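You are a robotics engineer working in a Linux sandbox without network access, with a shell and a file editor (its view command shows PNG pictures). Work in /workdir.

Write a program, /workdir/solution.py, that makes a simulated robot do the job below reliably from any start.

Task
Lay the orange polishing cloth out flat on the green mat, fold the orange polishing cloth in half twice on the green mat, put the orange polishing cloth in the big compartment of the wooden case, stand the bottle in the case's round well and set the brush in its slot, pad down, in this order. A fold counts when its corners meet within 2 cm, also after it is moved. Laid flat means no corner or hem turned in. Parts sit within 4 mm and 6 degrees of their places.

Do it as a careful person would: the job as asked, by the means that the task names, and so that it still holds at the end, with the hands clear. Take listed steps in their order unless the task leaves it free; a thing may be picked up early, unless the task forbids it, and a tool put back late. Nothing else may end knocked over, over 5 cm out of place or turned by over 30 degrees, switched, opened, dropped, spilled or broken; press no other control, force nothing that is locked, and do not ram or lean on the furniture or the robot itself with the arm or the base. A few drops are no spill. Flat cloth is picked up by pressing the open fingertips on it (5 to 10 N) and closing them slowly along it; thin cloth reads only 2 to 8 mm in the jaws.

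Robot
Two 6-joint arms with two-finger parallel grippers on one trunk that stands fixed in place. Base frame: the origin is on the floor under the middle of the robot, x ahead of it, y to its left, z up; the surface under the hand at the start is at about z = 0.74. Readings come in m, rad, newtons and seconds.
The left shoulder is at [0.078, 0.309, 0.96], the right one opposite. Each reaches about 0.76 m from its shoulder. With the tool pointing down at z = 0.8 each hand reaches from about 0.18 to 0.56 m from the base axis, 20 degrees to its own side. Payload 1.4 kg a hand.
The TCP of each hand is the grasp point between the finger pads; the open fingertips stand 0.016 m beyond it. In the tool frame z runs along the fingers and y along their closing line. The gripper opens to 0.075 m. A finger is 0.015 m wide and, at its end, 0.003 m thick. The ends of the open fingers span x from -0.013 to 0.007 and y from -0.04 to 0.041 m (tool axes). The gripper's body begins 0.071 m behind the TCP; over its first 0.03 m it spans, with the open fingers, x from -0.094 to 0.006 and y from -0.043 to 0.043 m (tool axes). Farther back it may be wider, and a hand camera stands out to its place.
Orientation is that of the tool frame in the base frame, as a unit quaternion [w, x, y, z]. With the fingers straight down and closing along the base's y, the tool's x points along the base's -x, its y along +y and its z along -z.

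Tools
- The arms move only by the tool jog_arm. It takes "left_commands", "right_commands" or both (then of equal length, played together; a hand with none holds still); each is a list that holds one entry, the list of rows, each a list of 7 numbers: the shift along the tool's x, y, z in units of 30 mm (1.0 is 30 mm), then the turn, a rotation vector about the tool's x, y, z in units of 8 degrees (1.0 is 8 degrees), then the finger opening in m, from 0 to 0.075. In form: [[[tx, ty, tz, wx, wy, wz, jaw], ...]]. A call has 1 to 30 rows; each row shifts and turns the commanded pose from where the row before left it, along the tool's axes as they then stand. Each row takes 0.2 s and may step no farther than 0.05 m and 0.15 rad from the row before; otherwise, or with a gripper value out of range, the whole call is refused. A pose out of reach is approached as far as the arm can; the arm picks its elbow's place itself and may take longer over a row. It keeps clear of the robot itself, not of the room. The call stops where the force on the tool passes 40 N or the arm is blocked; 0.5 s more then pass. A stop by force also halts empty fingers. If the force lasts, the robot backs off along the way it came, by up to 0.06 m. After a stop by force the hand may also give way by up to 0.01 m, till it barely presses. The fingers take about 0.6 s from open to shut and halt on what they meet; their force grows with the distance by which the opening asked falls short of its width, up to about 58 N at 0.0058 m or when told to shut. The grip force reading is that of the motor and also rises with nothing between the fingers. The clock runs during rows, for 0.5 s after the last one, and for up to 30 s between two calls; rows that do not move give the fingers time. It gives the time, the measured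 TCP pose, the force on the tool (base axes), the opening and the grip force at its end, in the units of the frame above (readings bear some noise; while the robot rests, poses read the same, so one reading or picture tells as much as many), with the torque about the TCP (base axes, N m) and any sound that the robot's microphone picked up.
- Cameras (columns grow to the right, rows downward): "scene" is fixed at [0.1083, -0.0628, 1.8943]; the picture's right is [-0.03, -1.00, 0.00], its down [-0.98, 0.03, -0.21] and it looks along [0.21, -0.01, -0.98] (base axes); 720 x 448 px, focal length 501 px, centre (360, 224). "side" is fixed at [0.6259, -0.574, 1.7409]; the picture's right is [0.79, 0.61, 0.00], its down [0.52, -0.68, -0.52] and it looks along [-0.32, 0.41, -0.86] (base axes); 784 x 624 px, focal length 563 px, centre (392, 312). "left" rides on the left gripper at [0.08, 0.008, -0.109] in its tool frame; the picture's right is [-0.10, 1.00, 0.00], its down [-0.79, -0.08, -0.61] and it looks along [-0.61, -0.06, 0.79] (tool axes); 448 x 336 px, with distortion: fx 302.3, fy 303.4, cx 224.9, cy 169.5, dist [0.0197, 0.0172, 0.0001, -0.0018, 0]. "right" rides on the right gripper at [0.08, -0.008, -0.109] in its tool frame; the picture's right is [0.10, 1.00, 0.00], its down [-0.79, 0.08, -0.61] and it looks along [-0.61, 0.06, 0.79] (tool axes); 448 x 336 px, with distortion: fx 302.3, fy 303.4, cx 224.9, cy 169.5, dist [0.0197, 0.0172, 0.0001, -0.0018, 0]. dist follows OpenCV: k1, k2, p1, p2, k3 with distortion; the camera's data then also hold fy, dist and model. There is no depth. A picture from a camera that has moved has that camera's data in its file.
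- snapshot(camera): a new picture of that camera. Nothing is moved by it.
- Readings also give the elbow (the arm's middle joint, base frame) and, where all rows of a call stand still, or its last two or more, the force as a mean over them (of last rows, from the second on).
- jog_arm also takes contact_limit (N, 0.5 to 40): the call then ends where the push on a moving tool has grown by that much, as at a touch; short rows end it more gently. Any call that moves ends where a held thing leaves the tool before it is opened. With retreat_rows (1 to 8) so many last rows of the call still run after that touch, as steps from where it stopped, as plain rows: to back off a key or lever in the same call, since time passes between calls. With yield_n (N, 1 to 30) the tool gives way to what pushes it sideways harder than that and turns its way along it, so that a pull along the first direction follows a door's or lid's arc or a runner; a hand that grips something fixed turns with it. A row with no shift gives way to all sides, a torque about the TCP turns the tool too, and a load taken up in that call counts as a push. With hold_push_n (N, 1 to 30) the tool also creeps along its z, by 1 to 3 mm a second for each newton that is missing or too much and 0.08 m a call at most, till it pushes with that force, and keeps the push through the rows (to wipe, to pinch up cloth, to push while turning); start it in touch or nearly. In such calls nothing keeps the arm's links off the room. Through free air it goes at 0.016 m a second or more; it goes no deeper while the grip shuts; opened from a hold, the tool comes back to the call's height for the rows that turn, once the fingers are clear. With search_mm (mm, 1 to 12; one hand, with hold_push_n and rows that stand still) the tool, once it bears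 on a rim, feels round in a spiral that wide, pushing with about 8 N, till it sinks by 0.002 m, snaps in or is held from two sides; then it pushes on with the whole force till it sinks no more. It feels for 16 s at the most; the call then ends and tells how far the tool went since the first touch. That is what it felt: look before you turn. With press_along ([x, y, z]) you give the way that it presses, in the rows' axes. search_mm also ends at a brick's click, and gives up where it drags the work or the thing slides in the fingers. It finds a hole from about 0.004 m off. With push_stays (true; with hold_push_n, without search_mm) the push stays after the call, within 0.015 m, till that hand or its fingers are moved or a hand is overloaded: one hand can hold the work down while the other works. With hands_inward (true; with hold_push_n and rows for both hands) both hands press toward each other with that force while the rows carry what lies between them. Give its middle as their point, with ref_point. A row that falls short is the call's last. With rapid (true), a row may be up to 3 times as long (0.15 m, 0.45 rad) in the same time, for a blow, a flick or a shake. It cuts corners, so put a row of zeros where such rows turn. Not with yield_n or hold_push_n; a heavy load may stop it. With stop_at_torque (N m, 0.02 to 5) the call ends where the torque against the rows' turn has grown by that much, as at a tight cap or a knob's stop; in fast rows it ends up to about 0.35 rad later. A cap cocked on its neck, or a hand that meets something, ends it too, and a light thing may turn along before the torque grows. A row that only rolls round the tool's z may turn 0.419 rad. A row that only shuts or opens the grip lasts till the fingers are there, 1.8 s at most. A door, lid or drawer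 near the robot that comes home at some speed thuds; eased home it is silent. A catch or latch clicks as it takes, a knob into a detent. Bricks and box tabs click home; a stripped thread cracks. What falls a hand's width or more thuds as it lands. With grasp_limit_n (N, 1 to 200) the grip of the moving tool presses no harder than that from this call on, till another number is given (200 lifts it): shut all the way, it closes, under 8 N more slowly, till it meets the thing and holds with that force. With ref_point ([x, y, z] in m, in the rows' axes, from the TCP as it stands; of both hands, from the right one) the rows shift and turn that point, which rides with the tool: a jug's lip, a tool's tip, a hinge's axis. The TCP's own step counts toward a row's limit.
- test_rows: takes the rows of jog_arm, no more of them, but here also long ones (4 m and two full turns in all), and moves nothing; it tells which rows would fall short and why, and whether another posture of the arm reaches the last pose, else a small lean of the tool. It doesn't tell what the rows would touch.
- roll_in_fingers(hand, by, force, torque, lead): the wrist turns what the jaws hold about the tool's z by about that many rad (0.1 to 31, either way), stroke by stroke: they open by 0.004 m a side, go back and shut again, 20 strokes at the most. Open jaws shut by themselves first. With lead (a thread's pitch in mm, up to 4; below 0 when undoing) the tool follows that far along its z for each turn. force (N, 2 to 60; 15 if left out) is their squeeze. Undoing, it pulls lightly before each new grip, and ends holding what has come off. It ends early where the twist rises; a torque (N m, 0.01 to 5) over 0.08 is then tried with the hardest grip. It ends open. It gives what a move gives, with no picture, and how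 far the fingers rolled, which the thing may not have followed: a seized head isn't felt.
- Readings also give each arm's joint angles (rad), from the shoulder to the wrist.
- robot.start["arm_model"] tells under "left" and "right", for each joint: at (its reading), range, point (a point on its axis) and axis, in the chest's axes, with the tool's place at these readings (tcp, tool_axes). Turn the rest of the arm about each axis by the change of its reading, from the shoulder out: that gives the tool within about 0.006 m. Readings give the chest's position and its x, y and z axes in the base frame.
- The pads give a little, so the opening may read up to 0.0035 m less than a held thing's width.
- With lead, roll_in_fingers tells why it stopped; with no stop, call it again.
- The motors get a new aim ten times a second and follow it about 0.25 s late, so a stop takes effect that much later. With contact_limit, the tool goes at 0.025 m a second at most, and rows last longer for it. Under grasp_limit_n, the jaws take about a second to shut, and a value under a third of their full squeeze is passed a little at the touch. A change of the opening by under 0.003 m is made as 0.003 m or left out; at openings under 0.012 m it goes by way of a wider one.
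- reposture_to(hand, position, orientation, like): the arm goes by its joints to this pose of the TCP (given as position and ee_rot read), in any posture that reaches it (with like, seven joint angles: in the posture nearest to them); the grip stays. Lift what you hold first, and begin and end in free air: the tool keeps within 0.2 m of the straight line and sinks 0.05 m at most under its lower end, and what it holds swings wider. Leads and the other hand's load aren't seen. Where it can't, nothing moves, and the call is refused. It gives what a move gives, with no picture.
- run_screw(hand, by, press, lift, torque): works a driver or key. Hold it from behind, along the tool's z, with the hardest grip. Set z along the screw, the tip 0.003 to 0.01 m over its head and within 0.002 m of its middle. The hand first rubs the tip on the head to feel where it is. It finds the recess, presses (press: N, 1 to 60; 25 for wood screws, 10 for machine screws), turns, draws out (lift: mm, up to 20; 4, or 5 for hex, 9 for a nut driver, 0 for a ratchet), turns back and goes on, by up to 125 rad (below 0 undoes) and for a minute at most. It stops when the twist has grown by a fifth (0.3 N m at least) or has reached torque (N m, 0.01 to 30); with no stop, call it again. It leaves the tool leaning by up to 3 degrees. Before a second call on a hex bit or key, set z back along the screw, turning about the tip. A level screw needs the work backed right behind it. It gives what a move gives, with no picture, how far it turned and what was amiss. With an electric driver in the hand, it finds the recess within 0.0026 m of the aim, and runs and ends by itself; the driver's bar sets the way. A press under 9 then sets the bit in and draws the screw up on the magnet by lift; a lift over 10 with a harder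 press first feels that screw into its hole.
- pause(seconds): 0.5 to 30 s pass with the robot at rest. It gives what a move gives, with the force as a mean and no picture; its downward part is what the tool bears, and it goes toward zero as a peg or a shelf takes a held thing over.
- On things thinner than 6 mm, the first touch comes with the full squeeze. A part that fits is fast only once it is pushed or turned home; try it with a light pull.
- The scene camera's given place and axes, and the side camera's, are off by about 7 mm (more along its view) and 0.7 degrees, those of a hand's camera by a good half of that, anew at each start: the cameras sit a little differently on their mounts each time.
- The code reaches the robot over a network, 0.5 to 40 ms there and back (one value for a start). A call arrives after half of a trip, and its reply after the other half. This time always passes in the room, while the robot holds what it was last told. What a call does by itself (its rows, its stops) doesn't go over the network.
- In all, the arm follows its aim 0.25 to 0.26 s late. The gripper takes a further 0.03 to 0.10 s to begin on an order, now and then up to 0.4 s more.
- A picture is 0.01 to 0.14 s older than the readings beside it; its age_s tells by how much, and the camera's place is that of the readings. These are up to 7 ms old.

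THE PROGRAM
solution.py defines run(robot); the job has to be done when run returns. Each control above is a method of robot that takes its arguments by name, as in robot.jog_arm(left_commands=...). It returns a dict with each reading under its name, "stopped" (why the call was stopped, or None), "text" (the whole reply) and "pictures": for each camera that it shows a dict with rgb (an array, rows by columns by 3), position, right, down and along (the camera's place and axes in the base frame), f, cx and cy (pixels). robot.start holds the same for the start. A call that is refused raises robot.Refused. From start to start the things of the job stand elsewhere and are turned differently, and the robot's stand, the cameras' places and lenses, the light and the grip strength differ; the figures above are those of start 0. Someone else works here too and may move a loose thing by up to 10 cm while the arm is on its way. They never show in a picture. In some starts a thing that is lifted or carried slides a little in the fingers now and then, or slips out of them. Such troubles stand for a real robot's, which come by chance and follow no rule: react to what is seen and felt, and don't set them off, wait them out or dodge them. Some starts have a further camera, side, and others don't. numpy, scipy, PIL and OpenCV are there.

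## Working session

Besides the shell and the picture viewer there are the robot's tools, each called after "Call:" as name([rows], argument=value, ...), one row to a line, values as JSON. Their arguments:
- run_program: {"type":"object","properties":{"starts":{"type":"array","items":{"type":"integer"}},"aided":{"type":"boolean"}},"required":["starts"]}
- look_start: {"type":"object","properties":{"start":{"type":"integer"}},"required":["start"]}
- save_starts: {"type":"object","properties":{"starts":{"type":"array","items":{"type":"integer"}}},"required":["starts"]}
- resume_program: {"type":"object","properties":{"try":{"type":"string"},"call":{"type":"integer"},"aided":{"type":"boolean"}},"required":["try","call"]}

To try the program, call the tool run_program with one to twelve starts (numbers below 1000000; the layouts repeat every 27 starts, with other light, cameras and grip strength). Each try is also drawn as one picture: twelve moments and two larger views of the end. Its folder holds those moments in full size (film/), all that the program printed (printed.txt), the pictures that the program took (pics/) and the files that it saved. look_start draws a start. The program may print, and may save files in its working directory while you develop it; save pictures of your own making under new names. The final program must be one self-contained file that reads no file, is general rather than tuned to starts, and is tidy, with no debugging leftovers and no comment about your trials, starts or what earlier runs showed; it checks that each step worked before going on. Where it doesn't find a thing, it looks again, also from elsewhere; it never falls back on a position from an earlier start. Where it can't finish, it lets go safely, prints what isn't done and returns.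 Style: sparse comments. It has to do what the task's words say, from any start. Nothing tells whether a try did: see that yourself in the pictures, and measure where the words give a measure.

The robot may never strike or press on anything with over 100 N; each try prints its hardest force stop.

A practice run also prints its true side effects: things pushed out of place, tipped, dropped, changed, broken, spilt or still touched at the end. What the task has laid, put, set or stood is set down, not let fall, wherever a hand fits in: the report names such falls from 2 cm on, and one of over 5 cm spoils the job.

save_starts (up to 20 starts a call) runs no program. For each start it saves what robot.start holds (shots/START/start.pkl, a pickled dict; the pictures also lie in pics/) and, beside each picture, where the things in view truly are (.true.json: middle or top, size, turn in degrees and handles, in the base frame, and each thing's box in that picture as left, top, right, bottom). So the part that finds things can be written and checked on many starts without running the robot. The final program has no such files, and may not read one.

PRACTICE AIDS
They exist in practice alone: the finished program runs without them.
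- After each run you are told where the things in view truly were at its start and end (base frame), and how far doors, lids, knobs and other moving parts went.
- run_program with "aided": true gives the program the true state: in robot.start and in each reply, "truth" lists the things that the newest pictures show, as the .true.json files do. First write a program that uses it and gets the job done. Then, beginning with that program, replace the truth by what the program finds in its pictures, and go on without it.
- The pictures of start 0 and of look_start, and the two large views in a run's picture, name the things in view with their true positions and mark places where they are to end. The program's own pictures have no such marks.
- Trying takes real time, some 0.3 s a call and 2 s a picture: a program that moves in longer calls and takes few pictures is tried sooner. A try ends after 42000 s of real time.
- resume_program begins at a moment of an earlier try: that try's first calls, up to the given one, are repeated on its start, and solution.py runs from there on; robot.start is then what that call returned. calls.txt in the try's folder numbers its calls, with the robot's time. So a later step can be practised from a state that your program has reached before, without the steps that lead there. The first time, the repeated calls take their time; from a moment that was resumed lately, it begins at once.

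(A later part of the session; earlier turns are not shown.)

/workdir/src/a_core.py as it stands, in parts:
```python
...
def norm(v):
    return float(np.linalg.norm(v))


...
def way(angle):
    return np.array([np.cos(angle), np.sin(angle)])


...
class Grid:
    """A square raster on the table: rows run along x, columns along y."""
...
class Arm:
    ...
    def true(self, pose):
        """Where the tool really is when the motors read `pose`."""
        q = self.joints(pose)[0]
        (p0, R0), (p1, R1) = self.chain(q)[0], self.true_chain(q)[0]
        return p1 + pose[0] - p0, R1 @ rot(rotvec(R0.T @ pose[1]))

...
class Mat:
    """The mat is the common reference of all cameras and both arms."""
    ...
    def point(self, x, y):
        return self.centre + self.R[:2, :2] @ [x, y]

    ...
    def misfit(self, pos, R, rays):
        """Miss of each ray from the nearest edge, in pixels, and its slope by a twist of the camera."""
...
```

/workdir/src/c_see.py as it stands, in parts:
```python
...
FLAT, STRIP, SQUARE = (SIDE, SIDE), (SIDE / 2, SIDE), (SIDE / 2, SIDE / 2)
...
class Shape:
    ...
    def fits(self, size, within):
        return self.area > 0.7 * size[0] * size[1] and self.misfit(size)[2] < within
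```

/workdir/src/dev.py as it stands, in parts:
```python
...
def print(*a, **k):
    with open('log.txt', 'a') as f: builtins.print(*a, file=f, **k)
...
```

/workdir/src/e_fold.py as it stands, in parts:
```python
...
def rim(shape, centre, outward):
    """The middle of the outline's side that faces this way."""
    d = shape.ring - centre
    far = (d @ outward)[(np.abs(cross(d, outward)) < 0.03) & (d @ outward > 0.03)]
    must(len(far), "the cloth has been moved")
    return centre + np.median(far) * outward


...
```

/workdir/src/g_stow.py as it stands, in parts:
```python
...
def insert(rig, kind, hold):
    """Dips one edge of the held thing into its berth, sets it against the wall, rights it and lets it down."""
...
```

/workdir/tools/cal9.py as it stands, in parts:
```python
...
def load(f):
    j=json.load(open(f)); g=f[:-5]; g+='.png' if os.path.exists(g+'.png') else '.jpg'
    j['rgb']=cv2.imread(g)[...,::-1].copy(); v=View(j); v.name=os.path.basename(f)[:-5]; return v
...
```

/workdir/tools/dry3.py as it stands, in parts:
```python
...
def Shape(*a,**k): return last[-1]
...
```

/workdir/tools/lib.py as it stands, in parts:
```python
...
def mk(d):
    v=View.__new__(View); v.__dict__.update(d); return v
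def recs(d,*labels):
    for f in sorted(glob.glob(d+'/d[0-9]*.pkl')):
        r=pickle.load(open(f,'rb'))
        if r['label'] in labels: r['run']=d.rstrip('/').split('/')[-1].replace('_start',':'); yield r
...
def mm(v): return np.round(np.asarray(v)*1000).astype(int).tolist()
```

View /workdir/view/t.png

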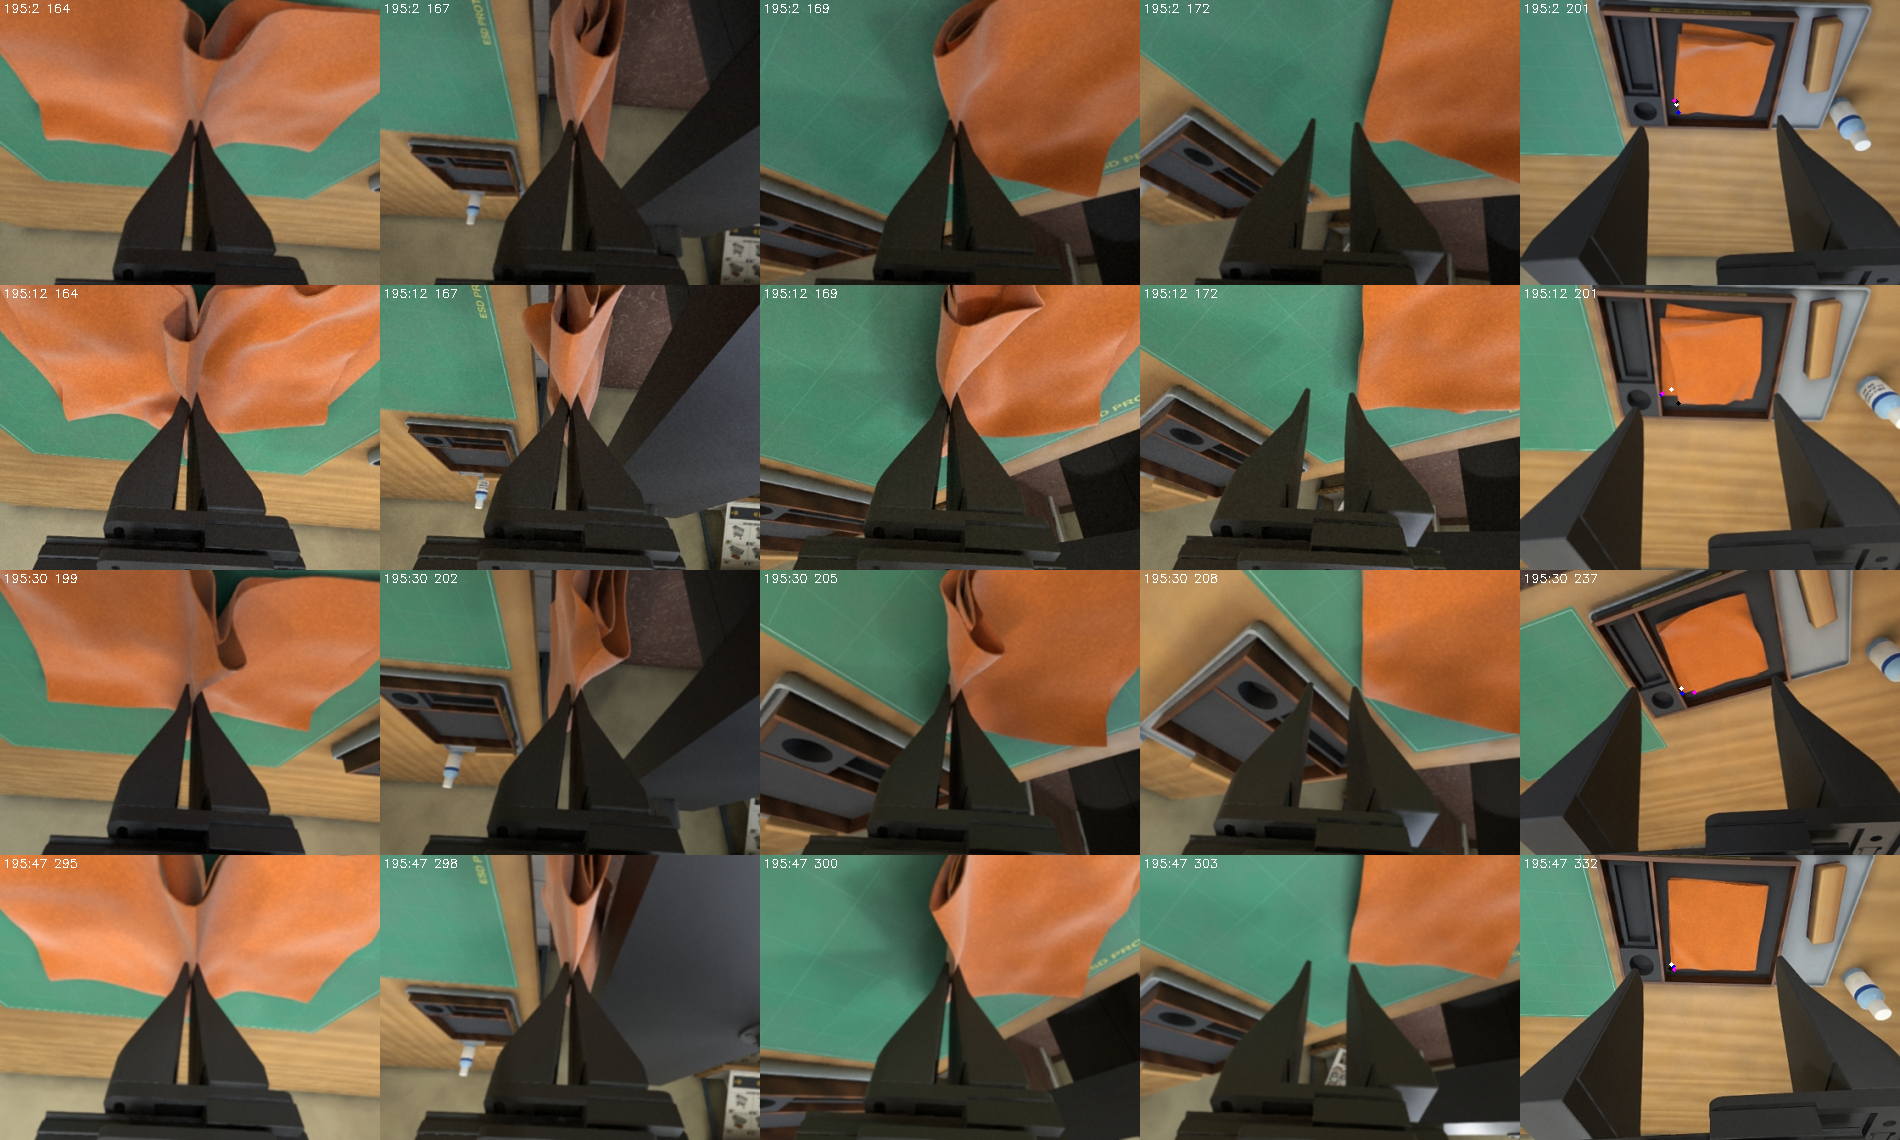

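```bash
cd /workdir && cat tools/lib.py; grep -n "def survey" -A22 src/d_spread.py; cat src/x_trial.py src/exp85.py
```

```text
import pickle,glob
_s=''.join(open('/workdir/src/%s.py'%p).read() for p in 'a_core b_hands c_see d_spread e_fold f_things g_stow'.split())
exec(_s)
def mk(d):
    v=View.__new__(View); v.__dict__.update(d); return v
def recs(d,*labels):
    for f in sorted(glob.glob(d+'/d[0-9]*.pkl')):
        r=pickle.load(open(f,'rb'))
        if r['label'] in labels: r['run']=d.rstrip('/').split('/')[-1].replace('_start',':'); yield r
def sheet(ims,cols,name='t'):
    ims=list(ims)
    while len(ims)%cols: ims.append(ims[0]*0)
    cv2.imwrite('/workdir/view/%s.png'%name,np.vstack([np.hstack(ims[i:i+cols]) for i in range(0,len(ims),cols)]))
def mm(v): return np.round(np.asarray(v)*1000).astype(int).tolist()
9:def survey(rig, arms=()):
10-    views = rig.overview() + [rig.look(arm) for arm in arms]
11-    shape = Shape(views, Grid(rig.mat.point(0, -0.1), 0.48, 0.0015), rig.obstacles)
12-    keep(rig, 'survey', views)  # DEV
13-    return shape
14-
15-
16-def search(rig):
17-    """Looks for the cloth with the fixed cameras, then with each hand; None if the left hand has fetched it."""
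18-    spots = ((rig.right, (0, -0.3)), (rig.right, (-0.15, -0.1)), (rig.right, (0.15, -0.4)), (rig.left, (-0.15, 0.1)),
19-             (rig.left, (0.15, 0.2)), (rig.left, (0, 0.5)))
20-    shape = survey(rig)
21-    if shape.area < 0.003 and fetch(rig):
22-        return None
23-    for arm, spot in spots:
24-        if shape.area > 0.001:
25-            return shape
26-        xy = rig.mat.point(*spot)
27-        shape = Shape([inspect(rig, arm, at(xy), 0.25)], Grid(xy, 0.3, 0.0015), rig.obstacles)
28-        rig.park()
29-    raise Failed("the cloth is not to be seen")
30-
31-

def trial(rig, name, seeds, gap, lift, tilt=0.45, push=6, last=False):
    shape = survey(rig); a = rig.right
    centre, yaw, mis = shape.misfit(STRIP)
    centre = np.mean([rim(shape, centre, way(yaw + side * np.pi / 2)) for side in (1, -1)], 0)
    along = way(yaw + np.pi / 2)
    c0 = own(rig)[rig.order]
    line = ['%-5s [%d] off %s mid %d' % (name, rig.robot.n, str(mm([(c0[1] - c0[0])[:2], (c0[2] - c0[3])[:2]])).replace(' ', ''), mm((centre - c0[:, :2].mean(0)) @ along))]
    if mis > 0.025: raise Failed('messy')
    def note(w):
        shot(rig, a, 'f'); checkpoint(rig); c = own(rig)[rig.order]
        line.append('%s:%s' % (w, str(mm(np.linalg.norm(c[:, :2] - centre, axis=1))).replace(' ', '')))
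    R = pinch_tool(rig, a, centre, yaw, 0.1, tilt, flips=[0]); places = {a: (centre, R)}
    P = lambda d, f, h=0: a.pressing(tipped(centre + d * way(yaw), h, R), f)
    rig.swing({a: tipped(centre, 0.045, R)}, jaw=OPEN)
    rows = []
    for d, g in seeds:
        rows += [(P(d, 0, 0.012), OPEN)] * 2 + [(P(d, 0, 0.006), OPEN)] + [(P(d, f), OPEN) for f in np.linspace(0, push, 4)]
        rows += [(P(d, push), w) for w in np.linspace(OPEN, g, int((OPEN - g) / 0.005) + 1)[1:]] + [(P(d, push), g), (P(d, 0, 0.002), g), (P(d, 0, 0.008), g), (P(d, 0, 0.012), g), (P(d, 0, 0.012), OPEN)]
    rig.send({a: rows + [(P(0, 0, lift), OPEN)] * 2 + [(P(0, 0, lift), gap)]}); note('seed top%d' % mm(rig.robot.truth['orange polishing cloth']['top_z'] - TABLE))
    rig.send({a: [(P(0, 0, lift), g) for g in np.linspace(gap, 0, 9)[1:]] + [(P(0, 0, lift), 0)]}); note('shut h%.1f' % (1000 * tip(a)[2]))
    rig.move({a: tipped(centre, 0.035, R)}, speed=0.1); note('up')
    print(' '.join(line), 'w', mm(a.width * 10))
    if last and 0.002 < a.width < 0.005: clasps(a); return yaw, R
    iron(rig, places, OPEN, push=4)
    smooth(rig, centre, yaw); rig.park()
def main(robot):
    global LIMIT
    LIMIT = 1900
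    rig = begin(robot)
    shape = survey(rig); say(rig, 'flat')
    shape = advance(rig, fold_once, shape, FLAT)
    trial(rig, 'b1', ((0.045, 0.056), (-0.05, 0.056), (0, 0.066)), 0.06, 0.008)
    trial(rig, 'b3', ((0.045, 0.044), (-0.05, 0.044)), 0.06, 0.012)
    trial(rig, 'b4', ((0.045, 0.05), (-0.05, 0.05), (0.045, 0.06)), 0.06, 0.016)
```

```bash
cd /workdir && cat > tools/t7.py <<'E'
import sys; sys.path.insert(0,'/workdir/tools')
from lib import *
for d in sorted(glob.glob('/workdir/runs/'+sys.argv[1])):
    st=pickle.load(open(d+'/state.pkl','rb')); ob=st[max(st)]['obstacles']
    for r in recs(d,'survey'):
        if r['own'] is None or not 0.47<r['truth']['orange polishing cloth']['lies_open']<0.55: continue
        mat=Mat(*r['mat']); s=Shape([mk(v) for v in r['views']],Grid(mat.point(0,-0.1),0.48,0.0015),ob)
        if not s.fits(STRIP,0.02): continue
        c,yaw,m=s.misfit(STRIP); al=way(yaw+np.pi/2)
        e=[rim(s,c,al*k) for k in (1,-1)]; o=r['own'][:,:2]; t=np.sort((o-o.mean(0))@al)
        print(r['run'],r['n'],len(r['views']),'centre err',mm((np.mean(e,0)-o.mean(0))@al),'ends',mm([(x-o.mean(0))@al for x in e]),'true',mm(t),'x',mm((c-o.mean(0))@way(yaw)),'abs',mm(c))
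E
python3 tools/t7.py '195_*'; G=1 python3 tools/fp.py f 4 448 195_start27:240:290 195_start10:160:195 195_start34:170:200
```

```text
195:10 157 2 centre err 1 ends [129, -127] true [-132, -123, 124, 130] x 58 abs [412, -71]
195:10 173 2 centre err -3 ends [125, -130] true [-131, -114, 122, 123] x 65 abs [413, -77]
195:10 188 2 centre err 0 ends [130, -130] true [-134, -122, 124, 132] x 62 abs [414, -94]
195:10 203 2 centre err 0 ends [131, -131] true [-135, -122, 124, 133] x 61 abs [417, -109]
195:12 157 2 centre err -2 ends [125, -128] true [-131, -120, 122, 128] x 59 abs [415, -2]
195:2 157 2 centre err 0 ends [127, -127] true [-129, -122, 122, 129] x 61 abs [450, -2]
195:27 246 2 centre err 1 ends [129, -128] true [-128, -125, 124, 130] x 61 abs [415, -104]
195:27 263 2 centre err 3 ends [134, -128] true [-129, -125, 122, 131] x 62 abs [420, -82]
195:27 280 2 centre err 1 ends [130, -127] true [-127, -122, 123, 127] x 62 abs [422, -69]
195:28 161 2 centre err 2 ends [132, -127] true [-130, -122, 119, 133] x 57 abs [451, -120]
195:28 168 2 centre err 2 ends [132, -127] true [-130, -122, 119, 133] x 57 abs [451, -120]
195:28 175 2 centre err 2 ends [132, -127] true [-130, -122, 119, 133] x 57 abs [451, -120]
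195:28 182 2 centre err 2 ends [132, -127] true [-130, -122, 119, 133] x 57 abs [451, -120]
195:30 192 2 centre err 0 ends [129, -128] true [-131, -122, 124, 130] x 59 abs [459, -122]
195:34 168 2 centre err -4 ends [124, -132] true [-131, -115, 123, 124] x 58 abs [455, -121]
195:34 185 2 centre err -2 ends [132, -136] true [-139, -110, 115, 133] x 56 abs [451, -109]
195:34 202 2 centre err -3 ends [128, -135] true [-138, -111, 116, 132] x 56 abs [446, -93]
195:35 157 2 centre err 1 ends [128, -126] true [-128, -126, 122, 131] x 57 abs [414, -19]
195:35 164 2 centre err 1 ends [128, -126] true [-128, -126, 122, 131] x 57 abs [414, -19]
195:35 171 2 centre err 1 ends [128, -126] true [-128, -126, 122, 131] x 57 abs [414, -19]
195:35 178 2 centre err 1 ends [128, -126] true [-128, -126, 122, 131] x 57 abs [414, -19]
195:47 288 2 centre err 1 ends [128, -126] true [-131, -123, 123, 130] x 57 abs [413, 1]
```

View /workdir/view/t.png

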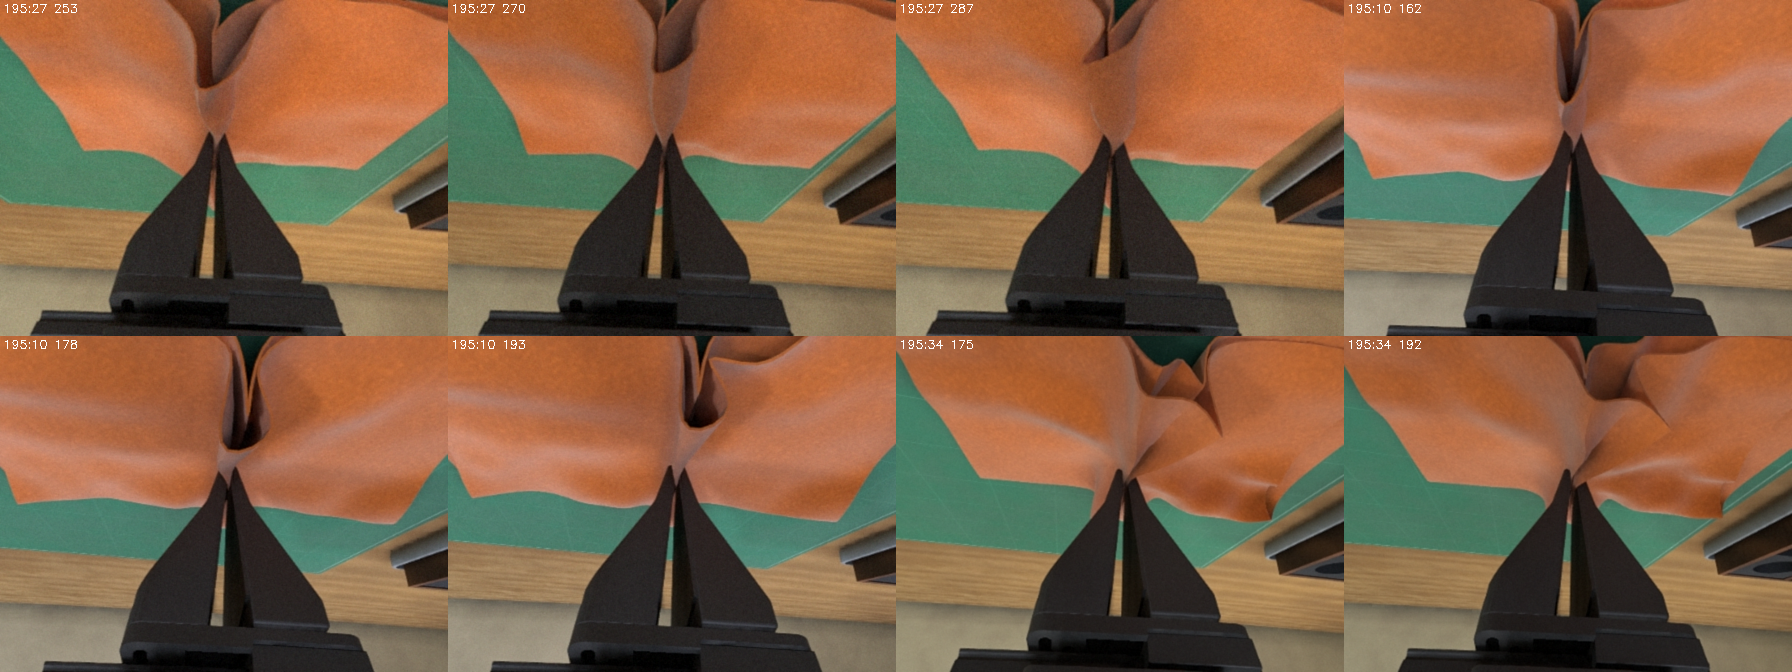

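```bash
cd /workdir && cat > tools/t8.py <<'E'
import sys,re,glob,numpy as np
for d in sorted(glob.glob('/workdir/runs/'+sys.argv[1])):
    out=[]
    for l in open(d+'/log.txt'):
        m=re.match(r'\[(\d+) \d+s\] (flat|pinched|fold_once).* top (\d+) (\[\[.*\]\])',l)
        if not m: continue
        c=np.array(eval(m.group(4)),float); n=lambda a,b:int(np.linalg.norm(c[a]-c[b]))
        out.append('%s top %s sides %s diag %s'%(m.group(2),m.group(3),[n(i,(i+1)%4) for i in range(4)],[n(0,2),n(1,3)]))
    print(d.split('/')[-1],' | '.join(out))
E
python3 tools/t8.py '195_*'; python3 tools/t8.py '19[0-3]_*'; grep -h "off \|shut2" runs/18[5-9]_*/log.txt runs/19[0-3]_*/log.txt | cut -c1-190; python3 -c "
import json;t=json.load(open('/workdir/shots/2/pics/000_scene.true.json'));print([x for x in (t if isinstance(t,list) else t['things']) if 'cloth' in x['name']])"
```

```text
195_start10 flat top 7 sides [253, 254, 255, 255] diag [362, 356] | pinched top 43 sides [209, 253, 209, 255] diag [332, 325] | fold_once top 14 sides [10, 253, 10, 256] diag [262, 247]
195_start12 flat top 8 sides [253, 253, 253, 250] diag [362, 351] | pinched top 41 sides [213, 246, 209, 251] diag [332, 319] | fold_once top 15 sides [12, 248, 7, 253] diag [259, 242]
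195_start2 flat top 10 sides [251, 254, 254, 255] diag [360, 356] | pinched top 41 sides [250, 210, 251, 210] diag [330, 323] | fold_once top 17 sides [251, 11, 251, 9] diag [258, 244]
195_start27 flat top 7 sides [254, 256, 253, 255] diag [362, 357] | pinched top 42 sides [253, 210, 251, 209] diag [330, 324] | fold_once top 11 sides [255, 3, 252, 6] diag [258, 249]
195_start28 flat top 6 sides [254, 253, 255, 256] diag [365, 354] | pinched top 42 sides [210, 253, 207, 253] diag [334, 321] | fold_once top 17 sides [14, 248, 13, 255] diag [262, 241]
195_start30 flat top 7 sides [250, 249, 256, 255] diag [361, 352] | pinched top 40 sides [250, 207, 253, 215] diag [333, 322] | fold_once top 15 sides [252, 9, 255, 8] diag [261, 246]
195_start34 flat top 6 sides [255, 254, 236, 239] diag [357, 338] | pinched top 41 sides [254, 213, 238, 194] diag [330, 307] | fold_once top 10 sides [253, 1, 239, 22] diag [254, 238]
195_start35 flat top 7 sides [255, 250, 257, 257] diag [364, 355] | pinched top 48 sides [211, 251, 207, 253] diag [332, 322] | fold_once top 16 sides [12, 250, 3, 257] diag [259, 248]
195_start4 
195_start47 flat top 10 sides [244, 242, 253, 254] diag [360, 342] | pinched top 43 sides [199, 242, 211, 252] diag [331, 310] | fold_once top 15 sides [9, 253, 10, 254] diag [261, 246]
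195_start48 
195_start9 
190_start14 flat top 9 sides [252, 254, 252, 250] diag [357, 355] | pinched top 42 sides [251, 207, 250, 208] diag [328, 322] | fold_once top 17 sides [252, 10, 251, 5] diag [256, 247]
191_start14 flat top 9 sides [252, 254, 252, 250] diag [357, 355] | pinched top 43 sides [251, 209, 250, 208] diag [328, 323] | fold_once top 16 sides [252, 9, 252, 5] diag [257, 247]
192_start14 flat top 9 sides [252, 254, 252, 250] diag [357, 355] | pinched top 43 sides [251, 209, 250, 209] diag [329, 323] | fold_once top 17 sides [252, 11, 253, 5] diag [258, 247]
193_start14 flat top 9 sides [252, 254, 252, 250] diag [357, 355] | pinched top 42 sides [250, 209, 250, 207] diag [327, 323] | fold_once top 16 sides [252, 9, 251, 4] diag [255, 248]
hm    [145] off [[-2,5],[-7,5]] | [-11,-11,7,6] top 19 | [-34,-36,28,20] top 38 w 104
h     [163] off [[1,9],[-9,11]] | [-33,-40,38,40] top 39 w 26
hcm   [178] off [[-1,3],[1,5]] | [-11,-11,10,9] top 19 | [-9,-9,8,8] top 17 | [-33,-34,26,27] top 41 w 30
t     [199] off [[-1,2],[2,3]] | [-35,-35,23,25] top 40 w 30
hm    [214] off [[-1,3],[2,1]] | [-9,-9,11,11] top 19 | [-29,-29,28,21] top 38 w 92
h     [232] off [[0,4],[1,4]] | [-40,-41,30,21] top 39 w 26
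hcm   [247] off [[-1,3],[3,1]] | [-11,-11,11,10] top 22 | [-10,-11,9,8] top 21 | [-33,-34,26,26] top 41 w 30
t     [268] off [[-1,3],[1,1]] | [-33,-34,28,28] top 39 w 26
  [151] shut2 g60 tilt 0.45 [[-16,-17,23,13],[1,2,10,5]] w 89
  [169] shut2 g60 tilt 0.45 [[-14,-14,25,14],[5,5,13,6]] w 81
  [187] shut2 g60 tilt 0.45 [[-10,-12,24,15],[8,8,12,12]] w 26
  [151] shut2 g60 tilt 0.45 [[-14,-15,21,14],[3,4,3,4]] w 100
  [169] shut2 g60 tilt 0.45 [[-12,-13,28,17],[5,6,13,10]] w 26
   ruck [-10, -11, 8, 8] off [[-15,17],[-3,-2]]
  [329] shut2 g60 tilt 0.45 [[-23,-31,18,21],[14,13,22,17]] w 25
   ruck [-12, -14, 7, 7] off [[-17,7],[-2,-5]]
  [351] shut2 g48 tilt 0.45 [[-35,-34,20,20],[1,0,11,9]] w 25
  [371] shut2 g74 tilt 0.45 [[-6,-21,26,24],[-5,-10,6,7]] w 25
   ruck [-14, -14, 12, 11] off [[-16,-5],[-1,-9]]
  [393] shut2 g60 tilt 0.45 [[-16,-22,27,22],[2,-3,7,4]] w 81
   ruck [-12, -14, 12, 11] off [[-17,-6],[3,-11]]
  [413] shut2 g60 tilt 0.45 [[-18,-64,29,22],[-3,-19,-2,-1]] w 28
   ruck [-9, -10, 5, 4] off [[-1,-5],[0,-5]]
  [237] shut2 g60 tilt 0.45 [[-14,-19,31,30],[14,14,5,4]] w 25
   ruck [-10, -10, 7, 7] off [[-3,-6],[0,-6]]
  [260] shut2 g48 tilt 0.45 [[-16,-27,23,13],[1,-1,-1,2]] w 25
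  [281] shut2 g74 tilt 0.45 [[-20,-25,30,27],[5,6,6,5]] w 25
   ruck [-2, -7, 10, 10] off [[-4,0],[0,-9]]
  [303] shut2 g74 tilt 0.45 [[-23,-35,31,29],[4,5,3,2]] w 94
   ruck [-8, -11, 9, 10] off [[-4,-1],[0,-9]]
  [323] shut2 g60 tilt 0.45 [[-20,-30,31,28],[-1,-3,4,3]] w 25
   ruck [-5, -8, 10, 9] off [[-6,0],[1,-9]]
  [345] shut2 g60 tilt 0.45 [[-14,-26,29,26],[1,3,1,2]] w 25
  [221] shut2 g74 tilt 0.45 [[-7,-27,35,34],[4,-1,0,-1]] w 21
   ruck [-11, -11, 10, 10] off [[-5,-30],[9,-18]]
  [243] shut2 g74 tilt 0.45 [[-26,-37,32,22],[0,4,20,24]] w 24
   ruck [-10, -10, 11, 11] off [[1,-36],[10,-23]]
  [265] shut2 g60 tilt 0.45 [[-25,-33,29,18],[1,5,-5,-5]] w 24
   ruck [-12, -11, 12, 11] off [[-1,-27],[9,-15]]
  [287] shut2 g48 tilt 0.45 [[-21,-23,30,14],[3,8,-12,-2]] w 28
   ruck [-12, -12, 12, 12] off [[4,-18],[5,-8]]
  [309] shut2 g60 tilt 0.45 [[-24,-27,33,27],[4,6,-1,-1]] w 24
   ruck [-13, -13, 12, 11] off [[5,-20],[7,-12]]
  [331] shut2 g60 tilt 0.45 [[-36,-38,36,27],[5,9,-6,-5]] w 24
steps [145] off [[-3,5],[-6,4]] mid 1 seed:8/8(+1,+1) g62:12/13(+0,+1) g50:18/18(+0,+1) g40:23/23(+1,+6) g30:28/28(+1,+13) g20:32/32(+0,+15) g3:35/39(+2,+14) up:42/48(+2,+14) tilt 0.45 w 30
l40   [170] off [[0,9],[-10,10]] mid 2 seed:9/13(-1,+1) g40:28/29(+0,+1) shut h4.9:36/43(+6,+9) up:41/48(+6,+9) tilt 0.45 w 26
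l40t0 [187] off [[-3,3],[-8,14]] mid 0 seed:14/15(-1,+1) g40:31/32(-1,+1) shut h5.2:31/34(-1,+4) up:34/40(+1,+10) tilt 0.00 w 96
l32   [204] off [[2,10],[-10,11]] mid 1 seed:11/7(+0,+0) g32:31/23(+1,-2) shut h4.8:35/38(+3,+6) up:39/41(+2,+5) tilt 0.45 w 26
c32   [145] off [[-1,5],[-4,5]] mid 2 g30:3/-1(-5,+3) slid:7/-4(-5,+3) shut h5.9:25/6(-4,+1) up:33/6(-4,+0) tilt 0.45 w 22
c15   [162] off [[-1,5],[-6,4]] mid 3 g15:7/4(-4,+4) slid:7/0(-5,+5) shut h6.9:31/3(-2,+10) up:39/8(-2,+12) tilt 0.45 w 22
c55   [181] off [[0,7],[-12,7]] mid -3 g24:6/-1(-5,+7) slid:1/-1(-6,+8) shut h5.4:25/7(-5,+4) up:34/9(-5,+4) tilt 0.45 w 26
b1    [145] off [[-2,5],[-6,6]] mid 2 seed top20:[124,128,126,129] shut h7.7:[122,124,124,126] up:[111,114,120,122] w 22
b3    [161] off [[0,2],[-4,2]] mid 0 seed top28:[123,126,126,127] shut h12.7:[121,122,123,125] up:[117,117,120,122] w 22
b4    [177] off [[1,4],[-2,3]] mid 2 seed top31:[124,127,128,130] shut h16.9:[123,126,127,129] up:[117,121,125,127] w 22
  [150] shut2 g44 tilt 0.45 [105,108,110,109] w 26
[{'name': 'orange polishing cloth', 'centre': [0.508, -0.236, 0.757], 'corners': [[0.532, -0.318, 0.758], [0.597, -0.288, 0.741], [0.473, -0.134, 0.751], [0.47, -0.143, 0.765]], 'top_z': 0.793, 'own_corners': [[0.471, -0.146, 0.741], [0.516, -0.216, 0.741], [0.597, -0.288, 0.741], [0.5, -0.174, 0.776]], 'lies_open': 0.23, 'box': [175, 224, 273, 276]}]
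```

```bash
cd /workdir && grep -n '^def \|"""' src/old_fold.py src/x_flip.py | cut -c1-190; for i in $(seq 20 84); do f=src/exp$i.py; [ -f $f ] && echo "exp$i $(date -r $f +%H:%M): $(grep -o '^def [a-z_0-9]*' $f | cut -c5- | grep -v main | tr '\n' ' ') | $(grep -o "say(rig, '[a-zA-Z0-9 ]*\|both(rig, '[a-zA-Z0-9 ]*\|rel(rig, '[a-zA-Z0-9 ]*" $f | sed "s/.*'//" | tr '\n' ',' | cut -c1-90)"; done
```

```text
src/old_fold.py:8:def unmoved(rig, arm, shape):
src/old_fold.py:9:    """Whether the hand's camera still finds the cloth where the survey did."""
src/old_fold.py:19:def gather(rig, shape, spots, yaw, ridge, gap, push, least=0.0, floor=0.0):
src/old_fold.py:20:    """Pinches up a ridge of the cloth at each arm's spot; `yaw` is the cloth's own."""
src/old_fold.py:37:def fold_once(rig, shape):
src/old_fold.py:38:    """Both hands lift the cloth by its middle line and lay it down with one half on the other."""
src/old_fold.py:58:def tunnel(rig, shape, xy, ridge):
src/old_fold.py:59:    """Draws both layers of a hem up into an arch under which a finger fits."""
src/old_fold.py:70:def scoop(rig, xy, ahead, depth, gap):
src/old_fold.py:71:    """Slides the left hand's lower finger under an edge and shuts the hand on it."""
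src/old_fold.py:95:def convey(rig, path, yaw, speed=0.12):
src/old_fold.py:96:    """Takes the left fingertips through (xy, height, lean), the hand leaning to the left at least that much."""
src/old_fold.py:107:def fold_twice(rig, shape):
src/old_fold.py:108:    """The left hand takes the strip's left end by its faces and lays it on the right end."""
src/old_fold.py:140:def pack(rig, shape):
src/old_fold.py:141:    """Takes the folded cloth by its crease and draws it over the case's wall into the big compartment."""
src/x_flip.py:3:def wedge2(rig, arm, shape, centre, yaw, stack, gap=0.036, out=0.008, push=5, extra=0.0):
src/x_flip.py:30:def flip(rig, shape, aside=-0.02, **options):
exp20 19:04:  | free,
exp21 20:50: put_down2  |   end,  back,  hang ,T back ,
exp22 23:57: closeups cloth_part  | FLAT,
exp23 21:21:  | after,
exp24 22:26:  | after,
exp25 22:42: blade scoop  | after,
exp26 22:46: closeups blade scoop  | START,gripped,mid,down,open,
exp27 00:32: blade press_row shot edge_pinch pin unpin hook test end_of  | LIFT ,back,
exp28 00:45: closeups blade shot  | under,gripped,mid,down,open,
exp29 01:31: shot outside  | LIFT ,back,
exp30 01:36: shot both outside  | hang,half,down,free,
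exp31 01:44: shot all3 nip flip nearest drag  | up,down,open,free,ONCE,held2,TWICE,TWICE,
exp32 01:49: shot all3 nip zlay nearest  | hang,far,near,down,free,ONCE,held2,TWICE,
exp33 02:50:  | 
exp34 03:36:  | pinched,h ,
exp35 03:40:  | both,hang,down,open,
exp36 03:44:  | half,down,open,
exp37 03:46: fold2  | ridge,both,hang,half,down,
exp38 03:55: wedge grip_a grip_b lay_in  | mid,shut,mid,shut,hang,over,down,
exp40 04:19: spreadof  | end,
exp41 06:10:  | pinched,d ,
exp42 06:19:  | 
exp43 06:22:  | 
exp44 06:24:  | start,
exp45 06:39:  | ready,
exp46 06:43:  | 
exp47 07:17:  | flat,
exp48 07:29:  | flat,
exp49 07:42:  | 
exp50 07:40: fold_once  | pinched1,flat,
exp51 07:46:  | 
exp52 08:26:  | 
exp53 08:59: spreadof  | start,SPREAD ,
exp54 08:39:  | hang,
exp55 09:05: spreadof  | PACKED ,
exp56 09:19: spreadof wedge tuck  | shut,hang3 ,over3 ,down3,PACKED ,
exp57 21:18:  | PACKED ,
exp58 10:29: spreadof  | hang2,touch,touch,down2,SPREAD ,
exp59 12:08: lay_over  |   hang ,down,over1,up misfit ,
exp60 22:12:  | 
exp61 22:16:  | 
exp62 22:50:  | 
exp63 23:04:  | flipped,PACKED ,
exp64 00:23:  | end,
exp65 01:31:  | 
exp66 01:34:  | 
exp70 01:52: fold_a arch  | pinched1,hang1,strip,
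exp71 01:59: trial  | 
exp72 02:17:  | 
exp73 03:22: smooth trial  | SQUARE,PACKED ,
exp74 04:02:  | strip,
exp75 06:15:  | flat,PACKED ,
exp76 04:39: rel variants  | flat,shut ,   hang,
exp77 04:50:  | flat,down1,
exp78 04:55:  | flat,
exp79 05:00: tap  | tap,square,start,pressed,
exp80 05:33: form cycle  | flat,lifted,
exp81 05:48: duo front  | flat,down1,half,ruck,free,parked,
exp82 05:52:  | flat,end,
exp83 06:00:  | flat,
exp84 06:29:  | flat,PACKED ,
```

```bash
cd /workdir && sed -n '1,8p;30,500p' src/d_spread.py; grep -n "^def inspect" -A22 src/*.py | cut -d- -f3- | head -30
```

```text
# ---------------------------------------------------------------- spreading the cloth

HEM = 0.008
ONE_LAYER = 0.0025




def lane(rig):
    """Where across the mat both arms work best."""
    return np.clip(-rig.mat.centre[1], -0.035, 0.035)


def inside(xy, inward, closing, gap):
    """The spot nearest to a corner at which both open fingertips stand on the cloth."""
    sides = [way(heading(inward) + turn) for turn in (-np.pi / 4, np.pi / 4)]
    return xy + sum(u * (HEM + 0.003 * abs(cross(u, closing)) + gap / 2 * abs(u @ closing)) for u in sides)


def closer(rig, arm, xy, inward, within=0.015):
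    """The corner near `xy` as the hand's camera shows it, or None if there is no cloth there."""
    view = rig.look(arm)
    close = Shape([view], Grid(xy, 0.09, 0.0007), rig.obstacles)
    keep(rig, 'close', [view], xy=xy, corner=True)  # DEV
    if close.area < 0.001 or np.linalg.norm(close.ring - xy, axis=1).min() > 0.04:
        return None
    for c in close.corners:
        if norm(c.xy - xy) < within and c.known > 0.5 and c.blunt < 0.01:
            return c.xy, c.inward
    return close.ring[np.argmin(np.linalg.norm(close.ring - xy, axis=1))], inward


def take(rig, corners, gap=GAP, slack=0.7, single=False):
    """Each arm pinches its corner (xy, inward, turn), the ridge being turned from the corner's middle line."""
    depth = dict.fromkeys(corners, 0.0)

    def places(arms):
        found = {}
        for arm in arms:
            xy, inward, turn = corners[arm]
            xy, ridge = xy + depth[arm] * inward, heading(inward) + turn
            spot = inside(xy, inward, way(ridge + np.pi / 2), gap)
            R = pinch_tool(rig, arm, spot, ridge, slack, 0.3 * (len(corners) - 1))
            R = pinch_tool(rig, arm, spot, ridge, 1.5, 0.3) if R is None else R
            if R is None:
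                print('   no tool', arm.side, mm(xy - rig.mat.centre))  # DEV
                return None
            found[arm] = inside(xy, inward, R[:2, 1], gap), R
            arm.body = wrap(heading(inward) - facing(R))
        return found

    corners = dict(corners)
    for attempt in range(3):
        arms = [arm for arm in corners if not arm.holding]
        plan = places(arms)
        if plan is None or not hover(rig, {arm: ((xy + corners[arm][0]) / 2, R) for arm, (xy, R) in plan.items()}, gap):
            return False
        for arm in arms:
            seen = closer(rig, arm, *corners[arm][:2])
            if seen is None:
                print('   not there')  # DEV
                return False
            corners[arm] = (*seen, corners[arm][2])
        plan = places(arms)
        if plan is None:
            return False
        if pinch(rig, plan, gap) is None:
            return False
        for arm in arms: d = np.linalg.norm(_data[-1]['own'][:, :2] - corners[arm][0], axis=1); print('   take', arm.side, mm(corners[arm][0] - rig.mat.centre), 'c%d miss %d' % (d.argmin(), 1000 * d.min()), 'body %.1f tilt %.2f gap %d' % (arm.body, np.arccos(-plan[arm][1][2, 2]), gap * 1000), 'w %d' % (arm.width * 1e4))  # DEV
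        again = [arm for arm in arms if not arm.holding or single and attempt < 2 and arm.width > ONE_LAYER]
        if not again:
            return True
        gap = min(gap + 0.01 * any(not arm.holding for arm in again), 0.06)
        for arm in again:
            depth[arm] += 0.02 * bool(arm.holding)
        let_go(rig, again, gap)
    return False


def release(rig, arms):
    let_go(rig, arms)
    rig.park(*arms)


def put_down(rig):
    """Lowers whatever cloth the hands hold to the mat before they let go."""
    arms = [arm for arm in rig.arms if arm.holding]
    if arms:
        middle = np.mean([tip(arm)[:2] for arm in arms], 0)
        shift = rig.mat.point(*np.clip(rig.mat.local(middle), (-0.08, -0.3), (0.1, 0.08))) - middle
        carry(rig, {arm: [[*(tip(arm)[:2] + shift), height, facing(arm.aim[1])] for height in (tip(arm)[2], 0.015)]
                    for arm in arms})
    release(rig, rig.arms)


def trail(rig, arm, length):
    """Lets the cloth hang from one hand and draws it out on the table, its tail towards the other arm."""
    mat, s = rig.mat, arm.sign
    start = mat.point(-0.09, -0.12 * s + (s < 0) * 0.03)
    start[1] = np.clip(start[1], -0.18, 0.06)
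    along = unit([np.interp(mat.centre[0], (0.5, 0.575), (0.42, 0.42 if s > 0 else 0.1)), 0.9 * s])
    yaw = heading(-along) - arm.body
    carry(rig, {arm: [[*(tip(arm)[:2] + start) / 2, 0.28, yaw], [*start, 0.35, yaw]]}, rest=1)
    shake(rig, [arm], (0, 0, -0.08))
    carry(rig, {arm: [[*(start + along * 0.12), length - 0.04, yaw],
                      [*(start + along * (length + 0.07)), 0.035 + 0.015 * s, yaw]]}, speed=0.15, least=0.45, skew=0.6)


def sweep(rig, span, path, inward, **options):
    """Takes both hands abreast through waypoints (x on the mat, height)."""
    paths = {arm: [[*rig.mat.point(x, lane(rig) + arm.sign * span / 2), height, -arm.sign * inward - arm.body]
                   for x, height in path] for arm in rig.arms}

    def room(leaning):
        return min(apart({arm: reach(rig, arm, w[:2], w[2], w[3], *leaning) for arm, w in zip(paths, stop)})
                   for stop in zip(*paths.values()))

    leanings = (0.4, 0), (0.45, 0.4), (0.5, 0.8), (0.7, 0.4), (0.8, 0.8)
    least, skew = next((leaning for leaning in leanings if room(leaning) > 0.025), None) or max(leanings, key=room)
    carry(rig, paths, least=least, skew=skew, **options)


def between(rig):
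    return norm((tip(rig.left) - tip(rig.right))[:2])


def shake(rig, arms, jerk):
    gauge(rig, 'hung')  # DEV
    rig.send({arm: [((arm.command[0] + k * np.array(jerk), arm.command[1]), 0) for k in (1, 0, 1, 0, 1, 0, 0, 0)]
              for arm in arms}, rapid=True)
    gauge(rig, 'shaken')  # DEV


def hang(rig, longest, x, inward):
    """Lifts the cloth and parts the hands till it is taut between them; returns their span."""
    span = min(between(rig), longest)
    sweep(rig, span, [(0.0, 0.22)], inward, rest=1)
    gauge(rig, 'lifted'); lags = []  # DEV
    while span < longest + 0.02 and span - between(rig) < 0.02:
        span += 0.02
        sweep(rig, span, [(0.0, 0.22)], inward, rest=1)
        lags.append('%d-%d/%.0f' % (1e3 * span, 1e3 * (span - between(rig)), rig.right.force[1] - rig.left.force[1]))  # DEV
    print('   taut', *lags)  # DEV
    span = min(between(rig) - 0.006, longest)
    sweep(rig, span, [(x, 0.24)], inward, rest=1)
    shake(rig, rig.arms, (-0.09 * np.sign(x), 0, 0))
    say(rig, '  hang %.3f of %.3f' % (between(rig), span))  # DEV
    return span


def lay_away(rig, inward):
    """Draws the cloth down on the mat away from the robot, which brings its lowest corners to the front."""
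    span = hang(rig, 0.3, -0.14, inward)
    sweep(rig, span, [(-0.05, 0.165), (min(0.085, 0.59 - rig.mat.centre[0]), 0.015)], inward, speed=0.15)


def lay_flat(rig):
    """Draws the cloth towards the robot till its near hem hangs over the table's edge, where it falls open."""
    inward = np.pi / 4
    span = hang(rig, 0.238, 0.12, inward)
    sweep(rig, span, [(0.02, 0.165), (-0.08, 0.08)], inward, speed=0.15)
    sweep(rig, span, [(-0.12, 0.05), (rig.edge, 0.04), (rig.edge - 0.01, 0.015)], inward, speed=0.15)
    shape = survey(rig, rig.arms)
    lying = np.where(shape.mask, rig.mat.local(shape.grid.xy)[..., 0] - rig.edge, 0).max(0)
    say(rig, '  lying %d' % (1e3 * np.median(lying[lying > 0]) if lying.any() else 0))  # DEV
    if (lying > 0.66 * SIDE).sum() <= (lying > 0).sum() / 2:
        lay_away(rig, inward)
    release(rig, rig.arms)


def draw_up(rig, shape):
    """Drags the cloth by its far corners from the table's edge to the middle of the mat."""
    corners = shape.box()[0]
    half = np.array([SIDE, min(norm(corners[1, 1] - corners[1, -1]) + 0.008, SIDE)]) / 2
    with suppress(Setback):
        drag_corners(rig, corners, half, (1, 1), (1, -1))
    release(rig, rig.arms)
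    return survey(rig)


def corner_goal(rig, half, key):
    centre = np.interp(norm(rig.mat.centre - rig.left.base), (0.58, 0.62), (-0.007, -0.016)), lane(rig)
    return rig.mat.point(*(centre + (half + 0.002) * np.array(key)))


def drag_corners(rig, corners, half, *keys):
    stroke(rig, {arm: (corners[key] - 0.014 * np.array(key), corner_goal(rig, half, key) - 0.014 * np.array(key))
                 for arm, key in zip(rig.arms, keys)})


def first_hold(rig, shape, tried):
    for c, arm in product(shape.corners, (rig.right, rig.left)):
        fresh = all(norm(c.xy - xy) > 0.015 for xy in tried)
        if fresh and c.known > 0.5 and pinch_tool(rig, arm, c.xy + 0.03 * c.inward, heading(c.inward)) is not None:
            tried.append(c.xy)
            return take(rig, {arm: (c.xy, c.inward, 0)}, 0.042)
    tried.clear()
    return False


def take_top(rig, arms, xy, floor=0.0):
    """Pinches the cloth away from its rim, where the upper layer comes up alone."""
    for arm in arms:
        pose = reach(rig, arm, xy, floor, arm.bearing(xy), 0.1)
        if arm.margin(pose) > 0.05 and pose[1][2, 2] < -0.7:
            arm.body = 0.0
            rig.swing({arm: reach(rig, arm, xy, 0.09, arm.bearing(xy), np.arccos(-pose[1][2, 2]))}, jaw=0.04)
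            return pinch(rig, {arm: (xy, pose[1])}, 0.04, 5.0, floor + 0.003, 0.02)
    return False


def take_tail(rig, holder):
    """The free hand takes the corner that is farthest from the other one's hold."""
    length = 0.27
    for _ in range(3):
        trail(rig, holder, length)
        shape, grip = survey(rig), tip(holder)[:2]
        must(shape.area > 0.001, "the cloth is hidden")
        far = np.linalg.norm(shape.ring - grip, axis=1)
        say(rig, 'trail %s far %.3f' % (holder.side, far.max()))  # DEV
        if far.max() < 0.17:
            break
        tails = [(c.xy, c.inward) for c in shape.corners if norm(c.xy - grip) > far.max() - 0.03]
        xy, inward = tails[0] if tails else (shape.ring[np.argmax(far)], shape.inward[np.argmax(far)])
        if take(rig, {rig.other(holder): (xy, inward, 0)}, 0.04):
            return True
        release(rig, [rig.other(holder)])
        length = np.clip(far.max() - 0.015, 0.19, 0.3)
    return False


def open_out(rig, holder):
    """The holder changes over to a corner next to the other hand's; the cloth is then laid down by these two."""
    lay_away(rig, np.pi / 2)
    holder, free = rig.other(holder), holder
    let_go(rig, [free])
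    peer(rig, free, rig.mat.point(0, lane(rig)))
    shape, grip = survey(rig, [free]), tip(holder)[:2]
    say(rig, 'folded')  # DEV
    print('   corners', [(mm(c.xy - rig.mat.centre), mm(norm(c.xy - grip)), round(float(c.cost), 1), round(float(max(u @ unit(grip - c.xy) for u in c.sides)), 2), 'T' if np.linalg.norm(own(rig)[:, :2] - c.xy, axis=1).min() < 0.01 else '') for c in shape.corners[:3]])  # DEV
    c = next((c for c in shape.corners if 0.14 < norm(c.xy - grip) < 0.26 and c.xy[0] < grip[0] - 0.07), None)
    if c and take(rig, {free: (c.xy, c.inward, np.pi / 4 * np.sign(cross(c.inward, grip - c.xy)))}, single=True):
        lay_flat(rig)


def peer(rig, arm, xy):
    """Turns the hand's camera on this place from the arm's own side, clear of the other hand."""
    for tilt in (0.0, 0.15, 0.3, 0.45):
        R = tool(arm.bearing(xy) - 0.5 * arm.sign, tilt)
        pose = at(xy) - R @ (arm.lens + 0.33 * unit([-0.6, 0, 0.8])), R
        if arm.margin(pose) > 0.05 and clear(rig, pose) and apart({arm: pose, rig.other(arm): rig.other(arm).aim}) > 0.04:
            return rig.swing({arm: pose})
    return rig.park(arm)


def stretch(rig, shape):
    """Drags the corners, two opposite ones at a time, to where those of the flat cloth belong."""
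    done, misfits = None, []
    for _ in range(4):
        misfits.append(shape.misfit(FLAT)[2])
        corners, _ = shape.box()
        moves = {key: corner_goal(rig, SIDE / 2, key) - xy for key, xy in corners.items()}
        say(rig, '  stretch misfit %d moves %d' % (1000 * shape.misfit(FLAT, 0.004)[2], 1000 * max(map(norm, moves.values()))))  # DEV
        if done and is_flat(rig, shape) or len(misfits) > 2 and misfits[-1] > 0.6 * misfits[-3]:
            break
        done = -done if done else max((1, -1), key=lambda k: moves[-k, 1] @ [-k, 1] + moves[k, -1] @ [k, -1])
        drag_corners(rig, corners, SIDE / 2, (-done, 1), (done, -1))
        shape = survey(rig)
        must(shape.area > 0.5 * SIDE ** 2, "the cloth has been rumpled")
    return shape


def is_flat(rig, shape):
    centre, yaw, misfit = shape.misfit(FLAT, rig.curl)
    return (misfit < 0.0065 and abs(yaw - rig.mat.yaw) < 0.12 and abs(rig.mat.local(centre)[1] - lane(rig)) < 0.02
            and (np.abs(rig.mat.local(shape.ring)) < MAT_HALF).all())


def relay(rig, shape, turn_over=False):
    """Takes a half spread cloth by its near edge and lays it anew."""
    corners, _ = shape.box()
    ahead = heading(corners[-1, 1] - corners[-1, -1]) - np.pi / 2
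    say(rig, 'relay %d' % turn_over)  # DEV
    taken = take(rig, {arm: (corners[-1, arm.sign], way(ahead - arm.sign * np.pi / 4), -arm.sign * np.pi / 4)
                       for arm in rig.arms}, slack=0.6)
    if taken and turn_over:
        lay_away(rig, np.pi / 4)
        release(rig, rig.arms)
    elif taken:
        lay_flat(rig)
    return taken


def spread(rig, layered):
    """Works the cloth open till it lies flat. If it keeps tucking a corner under, it is turned over."""
    tried, relays, trails, strokes = [], 0, 0, 0
    for _ in range(60):
        try:
            holder = next((arm for arm in rig.arms if arm.holding), None)
            if holder and trails < 3:
                release(rig, [rig.other(holder)])
                relays, trails, strokes = 0, trails + 1, 0
                layered = not take_tail(rig, holder)
                if not layered:
                    open_out(rig, holder)
                    continue
            put_down(rig)
            trails, shape = 0, search(rig)
            if shape is None:
                continue
            local = rig.mat.local(shape.ring)
            hung = local[:, 0].min() < rig.edge + 0.008 and np.abs(local[:, 1]).max() < 0.25
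            if hung:
                say(rig, 'over1')  # DEV
                shape = draw_up(rig, shape)
                must(shape.area > 0.001, "the cloth is hidden")
            say(rig, 'free area %.2f stray %d' % (shape.area / SIDE ** 2, 1000 * shape.box()[1]))  # DEV
            if shape.area > 0.9 * SIDE ** 2 and shape.box()[1] < 0.02 and strokes < 2:
                strokes += 1
                shape = stretch(rig, shape)
            strokes = 0
            if is_flat(rig, shape):
                return shape
            if hung and shape.misfit(FLAT, 0.02)[2] < 0.0065:
                rig.curl, relays = min(rig.curl + 0.0015, 0.012), 0
                relay(rig, shape, turn_over=True)
            elif shape.area > 0.6 * SIDE ** 2 and relays < 2 + 2 * (shape.area > 0.92 * SIDE ** 2):
                relays += 1 if relay(rig, shape, hung and relays == 2) else 2
            elif not (layered and take_top(rig, rig.arms[::-1], shape.deepest())):
                release(rig, rig.arms)
                layered = not first_hold(rig, survey(rig) if layered else shape, tried)
        except Setback as setback:
            print("Trying again:", setback)
    raise Failed("the cloth would not lie flat")
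src/g_stow.py:5:def inspect(rig, arm, point, height=0.15):
    """A picture from the hand, taken as steeply over the point as the arm can."""
    for tilt in np.arange(-0.1, 1.0, 0.05):
        R = tool(arm.bearing(point), tilt)
        sight, p = R @ unit([-0.42, 0, 1]), point - R @ arm.lens
        pose = p + sight * (TABLE + height - (p + R @ POINT)[2]) / sight[2], R
        if arm.margin(pose) > 0.1 and clear(rig, pose):
            break
    rig.swing({arm: pose})
    return rig.look(arm)


def vantages(rig):
    """Ever new sets of pictures: from the fixed cameras, then from the hand at several places."""
    for spot in (None, None, (0, 0.3), (0, 0.5), (0.15, 0.55), (0.15, 0.3), None):
        if spot is None:
            rig.park()
            yield rig.overview() + [rig.look(rig.left)]
        else:
            yield [inspect(rig, rig.left, at(rig.mat.point(*spot)), 0.22)]


def locate_case(rig):
```

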